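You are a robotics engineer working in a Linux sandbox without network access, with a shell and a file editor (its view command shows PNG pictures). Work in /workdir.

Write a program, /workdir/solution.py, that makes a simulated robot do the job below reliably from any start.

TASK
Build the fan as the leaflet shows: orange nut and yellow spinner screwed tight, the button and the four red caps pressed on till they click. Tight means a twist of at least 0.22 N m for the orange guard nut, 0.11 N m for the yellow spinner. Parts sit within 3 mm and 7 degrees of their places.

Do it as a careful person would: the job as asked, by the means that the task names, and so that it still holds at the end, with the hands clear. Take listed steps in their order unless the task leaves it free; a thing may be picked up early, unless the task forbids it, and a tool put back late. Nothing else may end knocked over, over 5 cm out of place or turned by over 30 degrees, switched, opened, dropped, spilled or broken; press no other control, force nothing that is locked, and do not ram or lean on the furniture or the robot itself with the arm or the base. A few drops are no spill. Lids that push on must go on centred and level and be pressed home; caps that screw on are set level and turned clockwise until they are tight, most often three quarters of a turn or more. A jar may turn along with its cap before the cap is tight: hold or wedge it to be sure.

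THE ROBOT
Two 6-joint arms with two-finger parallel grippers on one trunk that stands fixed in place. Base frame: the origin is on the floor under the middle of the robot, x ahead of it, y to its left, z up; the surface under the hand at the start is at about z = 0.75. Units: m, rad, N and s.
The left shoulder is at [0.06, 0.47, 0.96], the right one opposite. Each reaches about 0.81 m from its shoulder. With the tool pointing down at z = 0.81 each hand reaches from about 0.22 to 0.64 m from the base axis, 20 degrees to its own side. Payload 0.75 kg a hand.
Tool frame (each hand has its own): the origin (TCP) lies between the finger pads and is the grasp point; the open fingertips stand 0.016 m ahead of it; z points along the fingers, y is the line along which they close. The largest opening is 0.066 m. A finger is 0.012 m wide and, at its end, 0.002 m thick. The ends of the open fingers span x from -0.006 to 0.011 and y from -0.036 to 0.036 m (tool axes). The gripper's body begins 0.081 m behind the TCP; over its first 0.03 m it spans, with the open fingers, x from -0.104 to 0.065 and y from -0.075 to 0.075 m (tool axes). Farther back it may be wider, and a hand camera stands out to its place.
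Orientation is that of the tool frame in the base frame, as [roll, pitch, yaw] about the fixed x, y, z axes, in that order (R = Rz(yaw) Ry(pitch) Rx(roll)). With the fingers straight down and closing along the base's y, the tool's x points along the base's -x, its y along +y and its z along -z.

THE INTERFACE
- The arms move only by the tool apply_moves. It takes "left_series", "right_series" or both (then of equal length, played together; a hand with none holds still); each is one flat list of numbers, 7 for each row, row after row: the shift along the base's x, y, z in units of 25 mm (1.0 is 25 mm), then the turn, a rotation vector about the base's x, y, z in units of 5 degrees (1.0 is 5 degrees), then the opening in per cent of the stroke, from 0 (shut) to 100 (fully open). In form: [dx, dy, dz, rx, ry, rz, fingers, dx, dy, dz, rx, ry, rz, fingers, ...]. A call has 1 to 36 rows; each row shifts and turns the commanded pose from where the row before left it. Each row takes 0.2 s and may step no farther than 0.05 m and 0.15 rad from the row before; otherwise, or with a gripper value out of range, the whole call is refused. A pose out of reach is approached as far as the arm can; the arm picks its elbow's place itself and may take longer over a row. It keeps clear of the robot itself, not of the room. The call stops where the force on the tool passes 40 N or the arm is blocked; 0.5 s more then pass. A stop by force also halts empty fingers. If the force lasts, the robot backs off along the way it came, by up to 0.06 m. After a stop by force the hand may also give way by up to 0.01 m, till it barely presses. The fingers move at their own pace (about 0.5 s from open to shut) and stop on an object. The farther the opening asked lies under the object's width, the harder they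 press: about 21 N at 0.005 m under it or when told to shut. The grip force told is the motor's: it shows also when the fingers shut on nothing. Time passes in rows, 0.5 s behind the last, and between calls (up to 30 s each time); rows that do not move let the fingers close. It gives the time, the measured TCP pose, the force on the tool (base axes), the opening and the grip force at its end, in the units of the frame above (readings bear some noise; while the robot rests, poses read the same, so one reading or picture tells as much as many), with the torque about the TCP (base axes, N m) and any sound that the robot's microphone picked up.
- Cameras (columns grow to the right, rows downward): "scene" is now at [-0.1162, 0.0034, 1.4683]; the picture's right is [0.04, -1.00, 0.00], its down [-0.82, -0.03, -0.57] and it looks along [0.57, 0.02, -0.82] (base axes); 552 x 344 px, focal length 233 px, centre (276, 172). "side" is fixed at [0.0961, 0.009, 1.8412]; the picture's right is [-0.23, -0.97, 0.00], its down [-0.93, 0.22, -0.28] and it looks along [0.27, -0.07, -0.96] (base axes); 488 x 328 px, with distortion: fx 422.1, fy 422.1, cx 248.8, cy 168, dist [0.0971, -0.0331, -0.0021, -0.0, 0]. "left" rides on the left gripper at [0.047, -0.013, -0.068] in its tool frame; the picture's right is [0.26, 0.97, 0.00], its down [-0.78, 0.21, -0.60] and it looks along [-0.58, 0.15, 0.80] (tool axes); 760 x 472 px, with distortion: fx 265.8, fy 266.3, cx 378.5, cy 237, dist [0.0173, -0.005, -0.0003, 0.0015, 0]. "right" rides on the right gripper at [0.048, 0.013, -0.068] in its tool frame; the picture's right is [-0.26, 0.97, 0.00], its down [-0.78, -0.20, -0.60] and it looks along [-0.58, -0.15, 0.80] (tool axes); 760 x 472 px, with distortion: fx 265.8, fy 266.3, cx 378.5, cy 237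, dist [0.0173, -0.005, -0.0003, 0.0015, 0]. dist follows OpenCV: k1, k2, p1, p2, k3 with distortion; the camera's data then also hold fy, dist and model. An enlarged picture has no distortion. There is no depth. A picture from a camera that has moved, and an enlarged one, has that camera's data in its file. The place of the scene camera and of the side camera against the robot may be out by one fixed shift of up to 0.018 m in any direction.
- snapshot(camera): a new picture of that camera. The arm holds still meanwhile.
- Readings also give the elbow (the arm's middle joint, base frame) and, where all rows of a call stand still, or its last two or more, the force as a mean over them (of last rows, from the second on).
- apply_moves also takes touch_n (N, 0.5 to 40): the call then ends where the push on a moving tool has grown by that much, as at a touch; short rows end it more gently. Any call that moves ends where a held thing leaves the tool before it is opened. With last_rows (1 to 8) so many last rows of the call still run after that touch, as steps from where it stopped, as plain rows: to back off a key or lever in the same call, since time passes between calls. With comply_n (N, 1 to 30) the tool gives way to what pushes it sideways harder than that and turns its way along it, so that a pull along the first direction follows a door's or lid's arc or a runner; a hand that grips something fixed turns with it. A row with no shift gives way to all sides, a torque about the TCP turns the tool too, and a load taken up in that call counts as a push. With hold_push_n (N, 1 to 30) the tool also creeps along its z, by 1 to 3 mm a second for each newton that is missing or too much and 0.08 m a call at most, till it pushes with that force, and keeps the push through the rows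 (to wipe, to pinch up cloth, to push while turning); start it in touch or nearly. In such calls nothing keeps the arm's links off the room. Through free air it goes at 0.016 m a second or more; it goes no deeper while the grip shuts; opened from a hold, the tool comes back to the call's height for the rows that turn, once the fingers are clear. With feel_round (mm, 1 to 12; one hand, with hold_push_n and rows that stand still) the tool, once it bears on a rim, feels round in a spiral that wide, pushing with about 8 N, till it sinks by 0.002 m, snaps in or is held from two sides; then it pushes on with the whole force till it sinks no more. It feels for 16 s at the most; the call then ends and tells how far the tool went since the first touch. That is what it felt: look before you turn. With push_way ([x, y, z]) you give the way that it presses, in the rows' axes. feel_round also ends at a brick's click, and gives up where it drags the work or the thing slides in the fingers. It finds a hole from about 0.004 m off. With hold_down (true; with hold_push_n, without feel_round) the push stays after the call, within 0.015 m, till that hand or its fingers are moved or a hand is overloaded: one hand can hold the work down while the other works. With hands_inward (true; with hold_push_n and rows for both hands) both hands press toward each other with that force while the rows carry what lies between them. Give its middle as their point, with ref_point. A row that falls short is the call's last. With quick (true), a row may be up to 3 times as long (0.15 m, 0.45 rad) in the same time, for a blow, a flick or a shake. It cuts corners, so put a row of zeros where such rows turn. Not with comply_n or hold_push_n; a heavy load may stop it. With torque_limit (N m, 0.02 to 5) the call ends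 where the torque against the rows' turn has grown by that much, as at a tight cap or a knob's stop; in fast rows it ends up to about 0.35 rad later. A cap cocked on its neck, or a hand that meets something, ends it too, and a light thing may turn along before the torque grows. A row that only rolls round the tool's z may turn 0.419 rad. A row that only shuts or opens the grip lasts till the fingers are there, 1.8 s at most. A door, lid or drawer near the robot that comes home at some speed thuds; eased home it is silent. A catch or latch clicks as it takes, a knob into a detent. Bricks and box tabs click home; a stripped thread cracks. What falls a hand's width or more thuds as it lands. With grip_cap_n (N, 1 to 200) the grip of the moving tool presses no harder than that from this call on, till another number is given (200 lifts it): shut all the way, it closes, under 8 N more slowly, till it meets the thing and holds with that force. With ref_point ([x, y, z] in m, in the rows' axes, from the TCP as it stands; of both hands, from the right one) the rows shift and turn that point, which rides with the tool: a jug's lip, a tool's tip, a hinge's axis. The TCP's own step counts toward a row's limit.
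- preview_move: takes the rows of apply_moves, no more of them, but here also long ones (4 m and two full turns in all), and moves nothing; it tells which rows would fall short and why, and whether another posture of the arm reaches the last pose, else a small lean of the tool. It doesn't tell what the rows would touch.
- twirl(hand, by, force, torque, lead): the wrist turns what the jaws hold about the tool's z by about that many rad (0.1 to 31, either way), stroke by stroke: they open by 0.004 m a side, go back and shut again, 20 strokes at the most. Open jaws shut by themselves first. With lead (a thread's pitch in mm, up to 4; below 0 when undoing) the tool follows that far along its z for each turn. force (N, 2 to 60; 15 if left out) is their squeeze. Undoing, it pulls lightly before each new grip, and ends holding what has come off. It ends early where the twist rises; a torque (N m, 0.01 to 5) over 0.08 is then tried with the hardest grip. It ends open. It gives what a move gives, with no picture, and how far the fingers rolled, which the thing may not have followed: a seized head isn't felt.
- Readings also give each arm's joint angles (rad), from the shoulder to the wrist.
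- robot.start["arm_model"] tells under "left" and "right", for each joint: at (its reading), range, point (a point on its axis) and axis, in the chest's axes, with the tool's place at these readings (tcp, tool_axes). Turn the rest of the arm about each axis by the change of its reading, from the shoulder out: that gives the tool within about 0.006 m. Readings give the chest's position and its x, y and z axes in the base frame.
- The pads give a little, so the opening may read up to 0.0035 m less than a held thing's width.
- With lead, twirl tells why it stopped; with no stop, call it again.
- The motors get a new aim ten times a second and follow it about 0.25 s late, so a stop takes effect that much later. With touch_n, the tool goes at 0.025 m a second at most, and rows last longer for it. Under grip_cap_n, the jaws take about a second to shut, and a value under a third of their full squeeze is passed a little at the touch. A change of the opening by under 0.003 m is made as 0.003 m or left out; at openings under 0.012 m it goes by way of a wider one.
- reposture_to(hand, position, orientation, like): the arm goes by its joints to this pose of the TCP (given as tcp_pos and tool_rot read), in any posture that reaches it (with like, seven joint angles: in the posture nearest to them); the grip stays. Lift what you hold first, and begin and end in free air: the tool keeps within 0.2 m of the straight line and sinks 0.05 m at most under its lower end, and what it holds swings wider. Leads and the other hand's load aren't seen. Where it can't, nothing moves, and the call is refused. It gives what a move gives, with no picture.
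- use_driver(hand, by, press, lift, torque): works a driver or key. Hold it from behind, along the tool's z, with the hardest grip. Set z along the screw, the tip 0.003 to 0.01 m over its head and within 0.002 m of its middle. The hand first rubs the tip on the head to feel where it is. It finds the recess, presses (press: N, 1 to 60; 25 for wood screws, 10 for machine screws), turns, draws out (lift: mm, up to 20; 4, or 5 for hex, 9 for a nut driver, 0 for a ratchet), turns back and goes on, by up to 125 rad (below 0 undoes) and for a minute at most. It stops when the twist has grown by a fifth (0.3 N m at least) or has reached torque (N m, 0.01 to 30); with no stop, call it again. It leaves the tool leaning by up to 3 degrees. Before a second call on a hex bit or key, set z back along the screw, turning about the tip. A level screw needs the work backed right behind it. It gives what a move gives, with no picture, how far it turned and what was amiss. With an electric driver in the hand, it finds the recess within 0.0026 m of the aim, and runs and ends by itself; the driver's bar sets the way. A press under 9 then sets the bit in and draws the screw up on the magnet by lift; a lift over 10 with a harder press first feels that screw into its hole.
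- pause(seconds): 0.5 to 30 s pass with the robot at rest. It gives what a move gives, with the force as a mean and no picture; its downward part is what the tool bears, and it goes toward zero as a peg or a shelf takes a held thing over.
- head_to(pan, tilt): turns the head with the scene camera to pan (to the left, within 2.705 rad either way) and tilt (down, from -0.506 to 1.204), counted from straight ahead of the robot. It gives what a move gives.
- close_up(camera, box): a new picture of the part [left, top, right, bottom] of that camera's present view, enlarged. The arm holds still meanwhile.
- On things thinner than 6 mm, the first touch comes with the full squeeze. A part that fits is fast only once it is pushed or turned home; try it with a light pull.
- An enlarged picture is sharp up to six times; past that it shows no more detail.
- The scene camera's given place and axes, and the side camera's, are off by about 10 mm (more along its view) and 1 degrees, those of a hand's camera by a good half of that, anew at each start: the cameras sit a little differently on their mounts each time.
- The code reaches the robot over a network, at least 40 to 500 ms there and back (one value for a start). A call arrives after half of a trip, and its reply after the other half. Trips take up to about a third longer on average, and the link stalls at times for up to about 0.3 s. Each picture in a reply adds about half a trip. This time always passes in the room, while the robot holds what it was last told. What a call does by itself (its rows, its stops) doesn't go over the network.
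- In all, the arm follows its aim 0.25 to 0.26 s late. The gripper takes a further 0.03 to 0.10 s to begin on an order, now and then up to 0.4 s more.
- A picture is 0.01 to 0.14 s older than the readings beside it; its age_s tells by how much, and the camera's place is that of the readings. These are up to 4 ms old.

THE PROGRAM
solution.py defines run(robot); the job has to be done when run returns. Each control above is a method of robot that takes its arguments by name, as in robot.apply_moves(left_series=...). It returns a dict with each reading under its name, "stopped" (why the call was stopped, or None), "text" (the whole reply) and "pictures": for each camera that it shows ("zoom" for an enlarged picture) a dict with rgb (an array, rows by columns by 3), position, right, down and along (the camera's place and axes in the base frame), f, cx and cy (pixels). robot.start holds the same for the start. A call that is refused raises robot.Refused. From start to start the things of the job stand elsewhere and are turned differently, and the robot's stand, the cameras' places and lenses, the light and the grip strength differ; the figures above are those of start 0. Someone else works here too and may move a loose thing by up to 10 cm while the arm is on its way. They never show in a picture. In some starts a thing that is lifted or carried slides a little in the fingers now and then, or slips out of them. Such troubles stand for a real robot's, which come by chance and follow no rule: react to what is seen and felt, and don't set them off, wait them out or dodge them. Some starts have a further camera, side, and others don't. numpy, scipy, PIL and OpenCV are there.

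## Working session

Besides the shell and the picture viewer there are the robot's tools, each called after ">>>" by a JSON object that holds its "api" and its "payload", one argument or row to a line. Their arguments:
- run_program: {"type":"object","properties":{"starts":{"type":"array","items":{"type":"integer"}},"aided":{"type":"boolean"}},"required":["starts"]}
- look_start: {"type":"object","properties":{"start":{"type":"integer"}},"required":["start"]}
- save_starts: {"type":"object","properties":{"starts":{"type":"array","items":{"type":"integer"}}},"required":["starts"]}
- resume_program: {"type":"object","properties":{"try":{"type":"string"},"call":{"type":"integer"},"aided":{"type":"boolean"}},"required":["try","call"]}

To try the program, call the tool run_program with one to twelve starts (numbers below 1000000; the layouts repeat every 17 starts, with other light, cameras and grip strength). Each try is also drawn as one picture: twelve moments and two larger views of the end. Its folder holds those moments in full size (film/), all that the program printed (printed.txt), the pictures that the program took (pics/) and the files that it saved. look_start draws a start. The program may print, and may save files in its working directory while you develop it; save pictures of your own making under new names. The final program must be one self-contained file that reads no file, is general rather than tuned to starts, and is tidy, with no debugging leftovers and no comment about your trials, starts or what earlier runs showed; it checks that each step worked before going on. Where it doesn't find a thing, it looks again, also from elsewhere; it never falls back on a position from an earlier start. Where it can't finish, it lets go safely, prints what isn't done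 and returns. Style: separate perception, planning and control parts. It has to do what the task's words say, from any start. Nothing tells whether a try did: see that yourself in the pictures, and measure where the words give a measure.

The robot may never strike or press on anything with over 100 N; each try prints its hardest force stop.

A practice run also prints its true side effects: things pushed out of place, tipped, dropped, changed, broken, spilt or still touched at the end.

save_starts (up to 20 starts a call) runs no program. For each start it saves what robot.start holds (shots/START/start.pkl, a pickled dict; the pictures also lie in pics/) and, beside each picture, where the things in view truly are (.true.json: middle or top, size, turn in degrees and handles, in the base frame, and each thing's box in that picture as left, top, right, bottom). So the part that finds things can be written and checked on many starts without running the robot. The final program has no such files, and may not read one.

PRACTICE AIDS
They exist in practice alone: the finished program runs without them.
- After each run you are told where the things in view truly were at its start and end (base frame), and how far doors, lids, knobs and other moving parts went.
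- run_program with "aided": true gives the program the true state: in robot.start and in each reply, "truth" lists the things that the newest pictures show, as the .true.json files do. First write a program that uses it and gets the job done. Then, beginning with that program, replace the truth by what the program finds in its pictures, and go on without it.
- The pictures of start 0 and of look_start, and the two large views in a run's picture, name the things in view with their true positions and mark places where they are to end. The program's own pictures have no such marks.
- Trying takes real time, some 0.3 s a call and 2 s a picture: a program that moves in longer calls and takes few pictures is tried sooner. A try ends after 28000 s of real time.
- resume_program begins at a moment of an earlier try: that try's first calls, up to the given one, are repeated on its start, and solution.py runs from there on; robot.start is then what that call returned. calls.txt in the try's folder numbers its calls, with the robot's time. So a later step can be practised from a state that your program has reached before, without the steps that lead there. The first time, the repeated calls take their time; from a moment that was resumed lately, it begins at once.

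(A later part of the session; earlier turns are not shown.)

View /workdir/tmp/m.png

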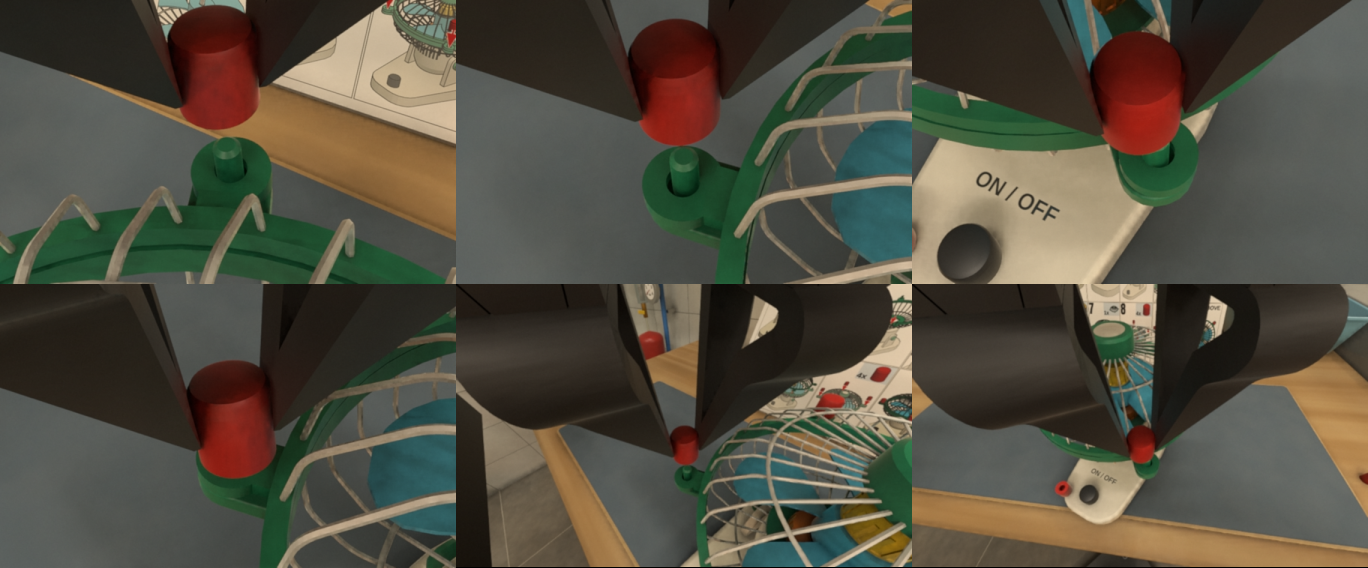

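```bash
cd /workdir; ls; wc -l src/* dev/*; cat src/a_geometry.py src/b_mesh.py src/c_shapes.py
```

```text
dev
pics
runs
shots
solution.py
src
start0
tmp
    99 src/a_geometry.py
    67 src/b_mesh.py
   111 src/c_shapes.py
   217 src/d_vision.py
    77 src/e_kin.py
    35 src/g_room.py
   189 src/h_arm.py
    60 dev/cal16.py
    18 dev/ctl0.py
    15 dev/e1.py
    34 dev/e10.py
    20 dev/e2.py
    27 dev/e3.py
    17 dev/e4.py
    19 dev/e5.py
    43 dev/e6.py
    42 dev/e7.py
    48 dev/e8.py
    18 dev/e9.py
    20 dev/fr.py
    21 dev/fr2.py
    16 dev/fr3.py
    15 dev/fr4.py
    19 dev/fr5.py
     5 dev/fr6.py
    12 dev/fr7.py
    22 dev/fr8.py
    55 dev/geo.py
    10 dev/geo1.py
    17 dev/geo2.py
    30 dev/geo3.py
    27 dev/geo4.py
    44 dev/geo5.py
    32 dev/geo6.py
   111 dev/h0.py
   111 dev/h0x.py
    23 dev/kin1.py
    37 dev/kin_old.py
    37 dev/lay.py
    42 dev/lib0.py
    10 dev/mk0.py
    15 dev/mont.py
    31 dev/off.py
    20 dev/p1.py
    18 dev/p10.py
    18 dev/p11.py
    10 dev/p12.py
    12 dev/p13.py
    13 dev/p14.py
    17 dev/p15.py
    12 dev/p16.py
    20 dev/p17.py
    20 dev/p2.py
    10 dev/p3.py
    25 dev/p4.py
    22 dev/p5.py
    10 dev/p6.py
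    21 dev/p7.py
    20 dev/p8.py
    11 dev/p9.py
    10 dev/plot.py
    10 dev/t1.py
    13 dev/t2.py
     7 dev/v1.py
     8 dev/v2.py
     5 dev/v3.py
  2250 total
"""Builds the desk fan as its leaflet shows.

The file has four parts: geometry and part shapes, perception, planning and control.
Lengths are in metres and angles in radians; a pose is a 4 x 4 matrix.
"""
import itertools
from dataclasses import dataclass, field

import cv2
import numpy as np
from scipy.optimize import least_squares
from scipy.spatial.transform import Rotation

# ======================================================================================
# Geometry
# ======================================================================================

MM = 1e-3
DEG = np.pi / 180
UP = np.array([0.0, 0.0, 1.0])


def unit(v):
    v = np.asarray(v, float)
    return v / np.maximum(np.linalg.norm(v, axis=-1, keepdims=True), 1e-12)


def length(v):
    return float(np.linalg.norm(v))


def wrap(angle, period=2 * np.pi):
    return (angle + period / 2) % period - period / 2


def heading(v):
    return float(np.arctan2(v[1], v[0]))


def level(angle):
    """The horizontal unit vector with this heading."""
    return np.array([np.cos(angle), np.sin(angle), 0.0])


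def rot(vector):
    return cv2.Rodrigues(np.asarray(vector, float))[0]


def rotvec(matrix):
    return Rotation.from_matrix(matrix[:3, :3]).as_rotvec()


def rot_z(angle):
    return rot(UP * angle)


def rot_between(a, b):
    """The smallest rotation that takes the direction a to the direction b."""
    axis = np.cross(a, b)
    return rot(unit(axis) * np.arctan2(length(axis), np.dot(a, b)))


def angle_between(a, b):
    return float(np.arctan2(length(np.cross(a, b)), np.dot(a, b)))


def pose(position=(0, 0, 0), rotation=None):
    t = np.eye(4)
    t[:3, 3] = position
    if rotation is not None:
        t[:3, :3] = rotation
    return t


def inverse(t):
    return pose(-t[:3, :3].T @ t[:3, 3], t[:3, :3].T)


def apply(t, points):
    return np.asarray(points) @ t[:3, :3].T + t[:3, 3]


def nudged(t, step):
    """The pose shifted by step[:3] and turned about its own origin by step[3:], in the outer frame."""
    return pose(t[:3, 3] + step[:3], rot(step[3:]) @ t[:3, :3])


def shifted(t, shift):
    return pose(t[:3, 3] + shift, t[:3, :3])


def difference(a, b):
    """The step that nudges the pose b to the pose a."""
    return np.r_[a[:3, 3] - b[:3, 3], rotvec(a[:3, :3] @ b[:3, :3].T)]


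def tilt_of(t):
    return angle_between(t[:3, 2], UP)

# ======================================================================================
# Part shapes
# ======================================================================================

GREEN, BLUE, RED, ORANGE, YELLOW, DARK, CREAM, STEEL, FINGER, HIDDEN = range(10)
BACKDROP = -1


class Mesh:
    """A painted surface of flat four-sided faces, with the edges that the faces share."""

    def __init__(self, *lofts):
        points, faces, paints, edges = [], [], [], []
        for rings, paint in lofts:
            first_point, first_face = sum(map(len, points)), sum(map(len, faces))
            bands, sides = len(rings) - 1, rings.shape[1]
            p = first_point + np.arange((bands + 1) * sides).reshape(bands + 1, sides)
            f = first_face + np.arange(bands * sides).reshape(bands, sides)
            p_next, f_before = np.roll(p, -1, 1), np.roll(f, 1, 1)
            points.append(rings.reshape(-1, 3))
            faces.append(np.stack([p[:-1], p_next[:-1], p_next[1:], p[1:]], -1).reshape(-1, 4))
            paints.append(np.repeat(np.broadcast_to(paint, bands), sides))
            edges.append(np.stack([p[:-1], p[1:], f_before, f], -1).reshape(-1, 4))
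            edges.append(np.stack([p[1:-1], p_next[1:-1], f[1:], f[:-1]], -1).reshape(-1, 4))
            if np.allclose(rings[0], rings[-1]):
                edges.append(np.stack([p[0], p_next[0], f[0], f[-1]], -1))
        self.points, self.faces = np.vstack(points), np.vstack(faces)
        self.paints, edges = np.concatenate(paints), np.vstack(edges)
        # An edge is (start, end, the face on its left seen from outside, the face on its right).
        self.edges = edges[np.linalg.norm(self.points[edges[:, 0]] - self.points[edges[:, 1]], axis=1) > 1e-7]
        quads = self.points[self.faces]
        self.normals = unit(np.cross(quads[:, 2] - quads[:, 0], quads[:, 3] - quads[:, 1]))
        self.centres = quads.mean(1)


def circle(radius, sides):
    angles = np.arange(sides) * 2 * np.pi / sides
    return radius * np.stack([np.cos(angles), np.sin(angles)], -1)


def square(half, sides):
    """A square drawn with as many points as circle() uses; sides is a multiple of eight."""
    points = circle(1, sides)
    return half * points / np.abs(points).max(1, keepdims=True)


def loft(sections, paint, place=None):
    """Joins (outline, height) sections given in millimetres, from the underside outwards and up."""
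    rings = np.array([np.c_[outline, np.full(len(outline), z)] for outline, z in sections]) * MM
    return (rings if place is None else apply(place, rings)), paint


def lathe(profile, paint, sides=32, place=None):
    """A solid of revolution from (radius, height) pairs in millimetres."""
    return loft([(circle(r, sides), z) for r, z in profile], paint, place)


def prism(sections, paint, place=None):
    """A loft that is closed at both ends."""
    (low, z0), (high, z1) = sections[0], sections[-1]
    ends = [(np.broadcast_to(np.mean(o, 0), np.shape(o)), np.mean(z)) for o, z in ((low, z0), (high, z1))]
    return loft([ends[0], *sections, ends[1]], paint, place)


def ring(inner, outer, low, high):
    return [(inner, low), (outer, low), (outer, high), (inner, high), (inner, low)]

# Every part's own frame has its origin in the middle of its underside and z up its axis.
# The foot's origin lies under the shaft, with x towards the toe.
PIN_ANGLES = np.pi / 4 + np.arange(4) * np.pi / 2
PIN_CIRCLE = 99 * MM
PEG = np.array([100, 0, 20]) * MM


def on_pin_circle(angle):
    return pose(level(angle) * PIN_CIRCLE, rot_z(angle))


def foot_mesh():
    half = np.array([(125.1, 0), (124.6, 17.9), (119.6, 31.4), (109.5, 41.7), (96.1, 46.5), (40.1, 55.2),
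                     (-8, 62.7), (-21.8, 61.3), (-38.3, 55.5), (-53.6, 42.5), (-63.7, 24.5), (-66.6, 0)])
    plate = np.vstack([half, half[-2:0:-1] * [1, -1]])
    inset = plate + 1.5 * unit(np.roll(plate, -1, 0) - np.roll(plate, 1, 0))[:, ::-1] * [-1, 1]
    key = square(14.8, 8)[1::2]
    lofts = [prism([(inset, 2), (plate, 5), (plate, 17.8), (inset, 20.3)], CREAM),
             lathe([(0, 30), (28, 30), (36.1, 42), (36.1, 93), (34.1, 95), (0, 95)], CREAM),
             prism([(key, 95), (key, 97.5)], DARK),
             lathe([(13.5, 97.5), (13.5, 112.5), (5.9, 112.5), (5.9, 117), (2.95, 117), (2.95, 155), (2, 156),
                    (0, 156)], [CREAM] * 2 + [STEEL] * 5, 24),
             lathe([(2.9, 20), (2.9, 29.6), (2.3, 30.2), (0, 30.2)], DARK, 16, pose(PEG * [1, 1, 0]))]
    bracket = np.vstack([circle(15.7, 16)[:9], [(-19, -43), (19, -43)]])
    for angle in (0, np.pi):
        place = pose(63 * MM * UP, rot_z(angle) @ rot([np.pi / 2, 0, 0]))
        lofts.append(prism([(bracket, 37.5), (bracket, 43.6)], CREAM, place))
        lofts.append(lathe([(8.5, 43.6), (8.5, 49.4), (7, 50.9), (0, 50.9)], GREEN, 24, place))
    return Mesh(*lofts)


def rear_guard_mesh():
    hole, hub = square(15.55, 48), circle(37.05, 48)
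    lug = np.vstack([np.roll(circle(8.9, 24), 6, 0)[:13], [(-13, 8.9), (-13, -8.9)]])
    lofts = [lathe(ring(82.95, 88, 33.8, 42.1), GREEN, 96),
             loft([(hole, 0), (hub, 0), (hub, 3.1), (hole, 3.1), (hole, 0)], GREEN)]
    for angle in PIN_ANGLES:
        lofts.append(prism([(lug, 37.4), (lug, 42)], GREEN, on_pin_circle(angle)))
        lofts.append(lathe([(2.95, 42), (2.95, 54.2), (2.35, 54.8), (0, 54.8)], GREEN, 16, on_pin_circle(angle)))
    return Mesh(*lofts)


def front_guard_mesh():
    bridge = np.array([(-14, -6.1), (-6, -6.1), (-6, 6.1), (-14, 6.1)])
    lofts = [lathe(ring(83.05, 88, 0, 6), GREEN, 96),
             lathe([(0, 41), (20, 41), (20, 53.5), (18, 55.8), (13.1, 55.8), (0, 56)], [GREEN] * 4 + [CREAM])]
    for angle in PIN_ANGLES:
        lofts.append(lathe(ring(3.65, 9, 0, 3.9), GREEN, 24, on_pin_circle(angle)))
        lofts.append(prism([(bridge, 0), (bridge, 3.9)], GREEN, on_pin_circle(angle)))
    return Mesh(*lofts)


def propeller_mesh():
    blade = np.array([(13.4, -5.3, 5.7), (39.9, -17.9, 4.1), (47.5, -20.6, 3.9), (55, -20.7, 4), (62.3, -16.9, 4.7),
                      (68.2, -8.3, 6), (71.3, 4.5, 7.8), (70.4, 18.4, 9.8), (63.9, 32.9, 12.1), (54.4, 42.1, 14.2),
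                      (46.4, 44.8, 15.4), (39, 42, 16.6), (27.5, 21.3, 15.7), (21.1, 13.4, 15), (11.3, 4.8, 14.4)])
    sections = [(blade[:, :2], blade[:, 2] - 0.6), (blade[:, :2], blade[:, 2])]
    return Mesh(lathe(ring(3.35, 16.1, 0, 28), BLUE),
                *(prism(sections, BLUE, pose(rotation=rot_z(k * np.pi / 2))) for k in range(4)))


def knob_mesh(radius, shoulder, crown, height, paint):
    """A round cap with a bevelled top and a blind hole underneath; the crown is (radius, height)."""
    return Mesh(lathe([(0, 1), (3.3, 1), (3.3, 0), (radius, 0), (radius, shoulder), crown, (0, height)],
                      [HIDDEN] * 2 + [paint] * 4))


def finger_mesh(opening):
    """Both fingers in the tool frame. Only their slim ends are modelled closely enough to be fitted."""
    sections = [(-70, -24, 26, 9, 52), (-38, -21, 24, 5, 46), (-24, -16, 16.4, 3.9, 19.7), (16, -1.4, 8.6, -0.1, 1.6)]
    lofts = []
    for side in (1, -1):
        outlines = [((np.array([(x1, y0), (x1, y1), (x0, y1), (x0, y0)]) + [0, opening / MM / 2]) * [1, side], z)
                    for z, x0, x1, y0, y1 in sections]
        lofts.append(prism([(outline[::side], z) for outline, z in outlines], [HIDDEN] * 3 + [FINGER] * 2))
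    return Mesh(*lofts)


def cloud_of(*meshes, spacing=4 * MM):
    """Points spread over the surfaces of meshes."""
    points = []
    for quad in (mesh.points[face] for mesh in meshes for face in mesh.faces):
        sides = np.linalg.norm(quad - np.roll(quad, 1, 0), axis=1)
        u, v = (np.linspace(0, 1, int(span / spacing) + 2)[:, None] for span in (sides[1::2].max(), sides[::2].max()))
        near, far = quad[0] + u * (quad[1] - quad[0]), quad[3] + u * (quad[2] - quad[3])
        points.append((near + v[:, None] * (far - near)).reshape(-1, 3))
    points = np.vstack(points)
    return points[np.unique(np.floor(points / spacing), axis=0, return_index=True)[1]]


class Kind:
    """One kind of part. The cage is the profile of a guard's wires, which are too thin to be fitted."""

    def __init__(self, name, mesh, paint, period=0.0, cage=None):
        self.name, self.mesh, self.paint = name, mesh, paint
        self.period = period        # the turn about its axis after which it looks the same; 0 for round parts
        self.radius = np.linalg.norm(mesh.points[:, :2], axis=1).max()
        self.height = mesh.points[:, 2].max()
        self.cloud = cloud_of(mesh, *([Mesh(lathe(cage, HIDDEN))] if cage else []))


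FOOT = Kind("foot", foot_mesh(), CREAM, 2 * np.pi)
REAR = Kind("rear guard", rear_guard_mesh(), GREEN, np.pi / 2, [(37, 2), (62, 4), (76, 11), (84, 22), (86, 34)])
FRONT = Kind("front guard", front_guard_mesh(), GREEN, np.pi / 2, [(86, 6), (84, 18), (76, 30), (60, 39), (20, 43)])
PROPELLER = Kind("propeller", propeller_mesh(), BLUE, np.pi / 2)
NUT = Kind("nut", Mesh(lathe([(14, 0), (23.85, 0), (23.85, 13.2), (22.5, 14.1), (14, 14.1), (14, 0)], ORANGE, 48)),
           ORANGE)
SPINNER = Kind("spinner", knob_mesh(13.47, 16.2, (10.75, 19.7), 21, YELLOW), YELLOW)
BUTTON = Kind("button", knob_mesh(10.95, 14.7, (10.2, 16.5), 17, DARK), DARK)
CAP = Kind("cap", knob_mesh(7.98, 15.85, (7.25, 17.45), 18, RED), RED)
```

```bash
cd /workdir; cat src/d_vision.py src/e_kin.py src/g_room.py
```

```text
# ======================================================================================
# Perception: pictures, paints and the fitting of shapes to edges
# ======================================================================================

MAT_COLOUR = np.array([85.0, 95.0, 103.0])


class View:
    """A picture as a pinhole camera took it. Camera axes: x right, y down, z along the view."""

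    def __init__(self, picture, gains=1.0):
        self.f, self.centre = picture["f"], np.array([picture["cx"], picture["cy"]]) - 0.5
        rgb = picture["rgb"]
        if "dist" in picture:
            lens = np.array([[self.f, 0, self.centre[0]], [0, picture["fy"], self.centre[1]], [0, 0, 1]])
            pinhole = lens.copy()
            pinhole[1, 1] = self.f
            maps = cv2.initUndistortRectifyMap(lens, np.asarray(picture["dist"], float), None, pinhole,
                                               rgb.shape[1::-1], cv2.CV_32F)
            rgb = cv2.remap(rgb, *maps, cv2.INTER_CUBIC, borderMode=cv2.BORDER_REPLICATE)
        self.rgb = (rgb * gains).astype(np.float32)
        self.size = np.array(rgb.shape[1::-1])
        axes = np.stack([picture["right"], picture["down"], picture["along"]], 1)
        self.told = pose(picture["position"], Rotation.from_matrix(axes).as_matrix())

    def project(self, points):
        return points[..., :2] / np.maximum(points[..., 2:], 1e-4) * self.f + self.centre

    def rays(self, pixels):
        flat = (np.asarray(pixels, float) - self.centre) / self.f
        return np.concatenate([flat, np.ones_like(flat[..., :1])], -1)

    def inside(self, pixels, margin=0):
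        return ((pixels >= margin) & (pixels <= self.size - 1 - margin)).all(-1)

    def colours(self, pixels):
        """The colours at a two-dimensional array of pixels."""
        return cv2.remap(self.rgb, pixels.astype(np.float32), None, cv2.INTER_LINEAR,
                         borderMode=cv2.BORDER_REPLICATE)


def likeness(rgb, paint):
    """How much white-balanced colours look like a paint, from 0 to 1."""
    logs = np.log(rgb + 10)
    u, v = logs[..., 0] - logs[..., 1], logs[..., 2] - logs[..., 1]
    if paint == GREEN:
        score = np.minimum((-u - 0.08) / 0.35, (0.04 - v) / 0.2)
    elif paint == BLUE:
        score = np.minimum((-u - 0.18) / 0.3, (v + 0.08) / 0.12)
    elif paint == RED:
        score = np.minimum((u - 0.28) / 0.4, (v + 0.6) / 0.25)
    elif paint == ORANGE:
        score = np.minimum((u - 0.3) / 0.17, (-v - 0.35) / 0.3)
    elif paint == YELLOW:
        score = np.minimum((-v - 0.45) / 0.35, (0.48 - u) / 0.12)
    elif paint == CREAM:
        light = rgb.mean(-1)
        score = np.maximum((light - 110) / 60, np.minimum((u - v + 0.1) / 0.18, (light - 40) / 30))
        score = np.minimum(score, (0.36 - np.hypot(u - 0.03, v + 0.05)) / 0.12)
    else:
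        score = np.minimum((92 - rgb.max(-1)) / 45, (0.45 - np.hypot(u, v)) / 0.2)
    return np.clip(score, 0, 1)


def first_hits(rays, bodies):
    """The depth and paint of what each ray meets first among (mesh, pose in the camera) bodies."""
    depth, paint = np.full(len(rays), np.inf), np.full(len(rays), BACKDROP)
    rays32 = rays.astype(np.float32)
    for mesh, place in bodies:
        eye = inverse(place)[:3, 3]
        facing = np.flatnonzero(np.sum((eye - mesh.centres) * mesh.normals, 1) > 0)
        quads = apply(place, mesh.points)[mesh.faces[facing]]
        walls = unit(np.cross(quads, np.roll(quads, -1, 1))).astype(np.float32)
        within = rays32 @ walls[:, 0].T <= 1e-6
        for k in (1, 2, 3):
            within &= rays32 @ walls[:, k].T <= 1e-6
        r, q = np.nonzero(within)
        normals = mesh.normals[facing[q]] @ place[:3, :3].T
        reach = np.sum(normals * quads[q, 0], 1) / np.minimum(np.sum(normals * rays[r], 1), -1e-9)
        reach[reach <= 0] = np.inf
        np.minimum.at(depth, r, reach)
        nearest = np.isfinite(reach) & (reach == depth[r])
        paint[r[nearest]] = mesh.paints[facing[q[nearest]]]
    return depth, paint


@dataclass
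class Outline:
    """Points on the visible paint borders of a shape in one view."""
    view: View
    edges: np.ndarray       # the mesh edge of each point, running with the shape on its left
    along: np.ndarray       # where on that edge, from 0 to 1
    inner: np.ndarray       # the paint on the shape's side
    outer: np.ndarray       # the paint beyond

    def locate(self, mesh, place):
        """The points in the camera frame, their pixels and the outward normals in the picture."""
        start, end = (apply(place, mesh.points[self.edges[:, k]]) for k in (0, 1))
        points = start + self.along[:, None] * (end - start)
        pixels = self.view.project(points)
        way = unit(self.view.project(points + 1e-4 * unit(end - start)) - pixels)
        return points, pixels, np.stack([-way[:, 1], way[:, 0]], 1)

    def only(self, keep):
        return Outline(self.view, self.edges[keep], self.along[keep], self.inner[keep], self.outer[keep])


def outline_of(view, mesh, place, others=(), most=500, gap=2.0):
    """Samples the borders of a shape that should show in a view, given the other bodies there."""
    eye = inverse(place)[:3, 3]
    facing = np.sum((eye - mesh.centres) * mesh.normals, 1) > 0
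    edges = np.vstack([mesh.edges, mesh.edges[:, [1, 0, 3, 2]]])
    left, right = mesh.paints[edges[:, 2]], mesh.paints[edges[:, 3]]
    edges = edges[facing[edges[:, 2]] & (left != HIDDEN) & (~facing[edges[:, 3]] | (left < right))]
    ends = apply(place, mesh.points)[edges[:, :2]]
    pixels = view.project(ends)
    near = (ends[..., 2].min(1) > 0.01) & (pixels.max(1) > 0).all(1) & (pixels.min(1) < view.size).all(1)
    edges, spans = edges[near], np.linalg.norm(pixels[near, 1] - pixels[near, 0], axis=1)
    total = np.r_[0, np.cumsum(spans)]
    marks = np.arange(0.5, total[-1], max(2.0, total[-1] / most))
    which = np.searchsorted(total, marks, side="right") - 1
    inner = mesh.paints[edges[which, 2]]
    outline = Outline(view, edges[which], (marks - total[which]) / spans[which], inner, inner)
    points, pixels, normals = outline.locate(mesh, place)
    probes = np.vstack([pixels - 0.3 * normals, pixels + gap * normals])
    depth, paint = (a.reshape(2, -1) for a in first_hits(view.rays(probes), [(mesh, place), *others]))
    outline.outer = paint[1]
    clear = (depth > points[:, 2] - 2 * MM).all(0) & (paint[0] == inner)
    return outline.only(clear & (paint[1] != inner) & (paint[1] < FINGER) & view.inside(pixels, 3))


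def find_edges(outline, pixels, normals, reach):
    """Searches across an outline; gives each edge's offset in pixels and how clear it is."""
    steps = np.arange(-reach - 5, reach + 6)
    line = pixels[:, None] + steps[None, :, None] * normals[:, None]
    side = (normals[:, ::-1] * [1, -1])[:, None]
    rgb = sum(outline.view.colours(line + k * side) for k in (-1.2, 0, 1.2)) / 3
    belongs = np.zeros(rgb.shape[:2])
    for inner, outer in set(zip(outline.inner, outline.outer)):
        rows = (outline.inner == inner) & (outline.outer == outer)
        if inner in (DARK, FINGER) and outer in (BACKDROP, CREAM):
            belongs[rows] = -np.log(rgb[rows].max(-1) + 10) / 0.5
        elif inner == STEEL:
            belongs[rows] = 0 if outer == BACKDROP else 1 - likeness(rgb[rows], outer)
        elif inner == CREAM and outer not in (BACKDROP, STEEL):
            belongs[rows] = 1 - likeness(rgb[rows], outer)
        else:
            belongs[rows] = likeness(rgb[rows], inner)
    mean = (belongs[:, :-1] + belongs[:, 1:]) / 2
    fall = np.minimum(mean[:, 2:-7] - mean[:, 7:-2], 1) * outline.view.inside(line[:, 5:-5], 3)
    change = np.linalg.norm(rgb[:, 2:] - rgb[:, :-2], axis=2)
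    near = steps[5:-5] / (reach + 1)
    best = np.argmax(fall * (1 - 0.5 * near ** 2) * np.sqrt(change[:, 4:-4]), 1)
    rows = np.arange(len(best))[:, None]
    window = best[:, None] + 5 + np.arange(-3, 4)
    contrast = rgb[rows[:, 0], window[:, -1]] - rgb[rows[:, 0], window[:, 0]]
    slope = np.einsum("nkc,nc->nk", rgb[rows, window + 1] - rgb[rows, window - 1], unit(contrast))
    slope = np.maximum(slope - 0.3 * slope.max(1, keepdims=True), 0) + 1e-6
    offset = np.sum(slope * steps[window], 1) / slope.sum(1)
    return offset, np.clip((fall[rows[:, 0], best] - 0.2) / 0.4, 0, 1)


@dataclass
class Fit:
    """A shape's pose in the camera frame, and how well the pictures bear it out."""
    place: np.ndarray
    cover: np.ndarray       # the covariance of a step that nudges the pose
    share: float            # the share of the expected outline that was found in place
    count: int              # the number of outline points found in place


def spread(shift, tilt, turn=None, axis=UP):
    """A pose covariance from standard deviations: of the place, and of turns across and about an axis."""
    along = np.outer(axis, axis)
    cover = np.zeros((6, 6))
    cover[:3, :3] = np.eye(3) * shift ** 2
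    cover[3:, 3:] = (np.eye(3) - along) * tilt ** 2 + along * (tilt if turn is None else turn) ** 2
    return cover


def edge_terms(outline, mesh, place, targets):
    """How far an outline lies from its edges, the slope of that, and its noise, all in pixels."""
    points, pixels, normals = outline.locate(mesh, place)
    scale = outline.view.f / points[:, 2]
    way = np.c_[normals, -np.sum(normals * points[:, :2], 1) / points[:, 2]] * scale[:, None]
    slope = np.c_[way, np.cross(points - place[:3, 3], way)]
    return np.sum((targets - pixels) * normals, 1), slope, np.hypot(0.35, 0.07 * MM * scale)


def fit_shape(views, mesh, guess, cover, others=(), reach=4 * MM, start=None):
    """Fits a shape to the edges in views taken from one place; the guess and its covariance are the prior."""
    prior, place = np.linalg.inv(cover), guess if start is None else start
    normal, share, count = prior, 0.0, 0
    reaches = [reach, reach] + [reach / 2 ** k for k in range(1, 6) if reach / 2 ** k > 0.6 * MM] + [0.6 * MM] * 2
    for reach in reaches:
        found = []
        for view in views:
            outline = outline_of(view, mesh, place, others)
            if len(outline.edges) > 5:
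                points, pixels, normals = outline.locate(mesh, place)
                span = int(np.clip(reach * view.f / np.median(points[:, 2]), 2, 70))
                offset, clear = find_edges(outline, pixels, normals, span)
                found.append((outline, pixels + offset[:, None] * normals, clear, np.full(len(clear), span)))
        if not found:
            return Fit(place, cover, 0.0, 0)
        clear, spans = (np.concatenate([f[k] for f in found]) for k in (2, 3))
        for narrowing in (1.0, 0.6, 0.35, 0.2, 0.2):
            terms = [edge_terms(outline, mesh, place, targets) for outline, targets, _, _ in found]
            miss, slope, noise = (np.concatenate(t) for t in zip(*terms))
            width = np.maximum(1.5 * noise, spans * narrowing * 0.5)
            weight = clear / (1 + (miss / width) ** 2) ** 2 / noise ** 2 * min(1, 120 / len(miss))
            normal = slope.T @ (slope * weight[:, None]) + prior
            place = nudged(place, np.linalg.solve(normal, slope.T @ (weight * miss) + prior @ difference(guess, place)))
        good = (clear > 0.3) & (np.abs(miss) < 3 * noise)
        share, count = float(good.mean()), int(good.sum())
    return Fit(place, np.linalg.inv(normal), share, count)

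# ======================================================================================
# Kinematics
# ======================================================================================

DOWN = np.diag([-1.0, 1.0, -1.0])


def rot_y(angle):
    return rot([0, angle, 0])


def facing(yaw, tilt=0.0):
    """A tool rotation: fingers down and leaning by tilt towards the heading yaw, closing across it."""
    return rot_z(yaw) @ rot_y(-tilt) @ DOWN


class Chain:
    """One arm: waist, shoulder, elbow and a three-axis wrist. With all joints at zero it points up."""
    MOVING = [0, 1, 3, 4, 5, 6]

    def __init__(self, start, side):
        model = start["arm_model"][side]
        chest = pose(start["chest position"], np.array(start["chest axes"]).T)
        _, self.shoulder, elbow, _, wrist, _ = apply(chest, np.array(model["point"])[self.MOVING])
        self.limits = np.array(model["range"])[self.MOVING]
        self.upper, self.fore = length(elbow - self.shoulder), length(wrist - elbow)
        self.hand = length(apply(chest, model["tcp"]) - wrist)
        out = level(heading(wrist - self.shoulder))
        self.crank = np.arctan2((elbow - self.shoulder) @ out, elbow[2] - self.shoulder[2]) - model["at"][1]
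        self.first_tool = chest @ pose(model["tcp"], Rotation.from_matrix(np.array(model["tool_axes"]).T).as_matrix())
        axes = np.array(model["axis"])[self.MOVING] @ chest[:3, :3].T
        self.signs = np.sign(np.sum(axes * self.jacobian(self.solve(self.first_tool))[3:].T, 1))

    def joints(self, q):
        """The places of the elbow and the wrist."""
        out = level(q[0])
        elbow = self.shoulder + self.upper * (np.sin(q[1] + self.crank) * out + np.cos(q[1] + self.crank) * UP)
        return elbow, elbow + self.fore * (np.sin(q[1] + q[2]) * out + np.cos(q[1] + q[2]) * UP)

    def forward(self, q):
        rotation = rot_z(q[0]) @ rot_y(q[1] + q[2]) @ rot_z(q[3]) @ rot_y(q[4]) @ rot_z(q[5])
        return pose(self.joints(q)[1] + self.hand * rotation[:, 2], rotation)

    def jacobian(self, q, point=np.zeros(3)):
        """How each joint shifts a point that rides with the tool, and turns the tool."""
        elbow, wrist = self.joints(q)
        tool, forearm = self.forward(q), rot_z(q[0]) @ rot_y(q[1] + q[2]) @ rot_z(q[3])
        across = level(q[0] + np.pi / 2)
        axes = np.array([UP, across, across, forearm[:, 2], forearm[:, 1], tool[:3, 2]])
        levers = apply(tool, point) - np.array([self.shoulder, self.shoulder, elbow, wrist, wrist, wrist])
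        return np.vstack([np.cross(axes, levers).T, axes.T])

    def spare(self, tool):
        """How much farther the arm could stretch than this tool pose asks."""
        return self.upper + self.fore - length(tool[:3, 3] - self.hand * tool[:3, 2] - self.shoulder)

    def solve(self, tool):
        """The joint angles for a tool pose, elbow up; a pose out of reach gives the stretched arm."""
        to_wrist = tool[:3, 3] - self.hand * tool[:3, 2] - self.shoulder
        waist = heading(to_wrist)
        bend = np.arccos(np.clip((to_wrist @ to_wrist - self.upper ** 2 - self.fore ** 2)
                                 / (2 * self.upper * self.fore), -1, 1))
        lean = (np.arctan2(length(to_wrist[:2]), to_wrist[2])
                - np.arctan2(self.fore * np.sin(bend), self.upper + self.fore * np.cos(bend)))
        w = (rot_z(waist) @ rot_y(lean + bend)).T @ tool[:3, :3]
        return np.array([waist, lean - self.crank, bend + self.crank, np.arctan2(w[1, 2], w[0, 2]),
                         np.arccos(np.clip(w[2, 2], -1, 1)), np.arctan2(w[2, 1], -w[2, 0])])

    def reaches(self, tool, spare=8 * MM):
        """Whether the pose lies within reach, clear of the joints' limits and of a straight wrist."""
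        if self.spare(tool) < spare:
            return False
        q = self.solve(tool)
        return bool((q > self.limits[:, 0] + 0.08).all() and (q < self.limits[:, 1] - 0.08).all()
                    and q[4] > 0.3 and abs(q[3]) < 1.3)


# ======================================================================================
# Planning: room for the hand
# ======================================================================================

TIP = 16 * MM               # how far the fingertips stand ahead of the tool's origin
FOREARM_RADIUS = 45 * MM
AMPLE = 30 * MM             # more room than this is of no further use


def hand_boxes(opening):
    """The low and high corners of boxes around the hand, in the tool frame with y folded to its size."""
    y = opening / MM / 2
    return MM * np.array([[(-4, y, 6), (10, y + 6, 16)],
                          [(-9, y, -6), (13, y + 12, 6)],
                          [(-16, y, -24), (17, y + 20, -6)],
                          [(-21, y, -38), (24, y + 46, -24)],
                          [(-24, 0, -81), (26, max(75, y + 52), -38)],
                          [(26, 0, -90), (72, 36, -52)],
                          [(-104, 0, -200), (65, 75, -81)]]).transpose(1, 0, 2)


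def room(chain, tool, opening, cloud):
    """The least distance from the hand and the forearm to a cloud of points."""
    elbow, wrist = chain.joints(chain.solve(tool))
    high = cloud[cloud[:, 2] > min(elbow[2], wrist[2]) - FOREARM_RADIUS - AMPLE] - elbow
    bone = wrist - elbow
    aside = high - np.outer(np.clip(high @ bone / (bone @ bone), 0, 1), bone)
    least = np.linalg.norm(aside, axis=1).min(initial=np.inf) - FOREARM_RADIUS
    points = apply(inverse(tool), cloud)
    points[:, 1] = np.abs(points[:, 1])
    lows, highs = hand_boxes(opening)
    points = points[((points > lows.min(0) - AMPLE) & (points < highs.max(0) + AMPLE)).all(1), None]
    outside = np.maximum(np.maximum(lows - points, points - highs), 0)
    return min(AMPLE, least, np.sqrt((outside ** 2).sum(-1).min(initial=np.inf)))
```

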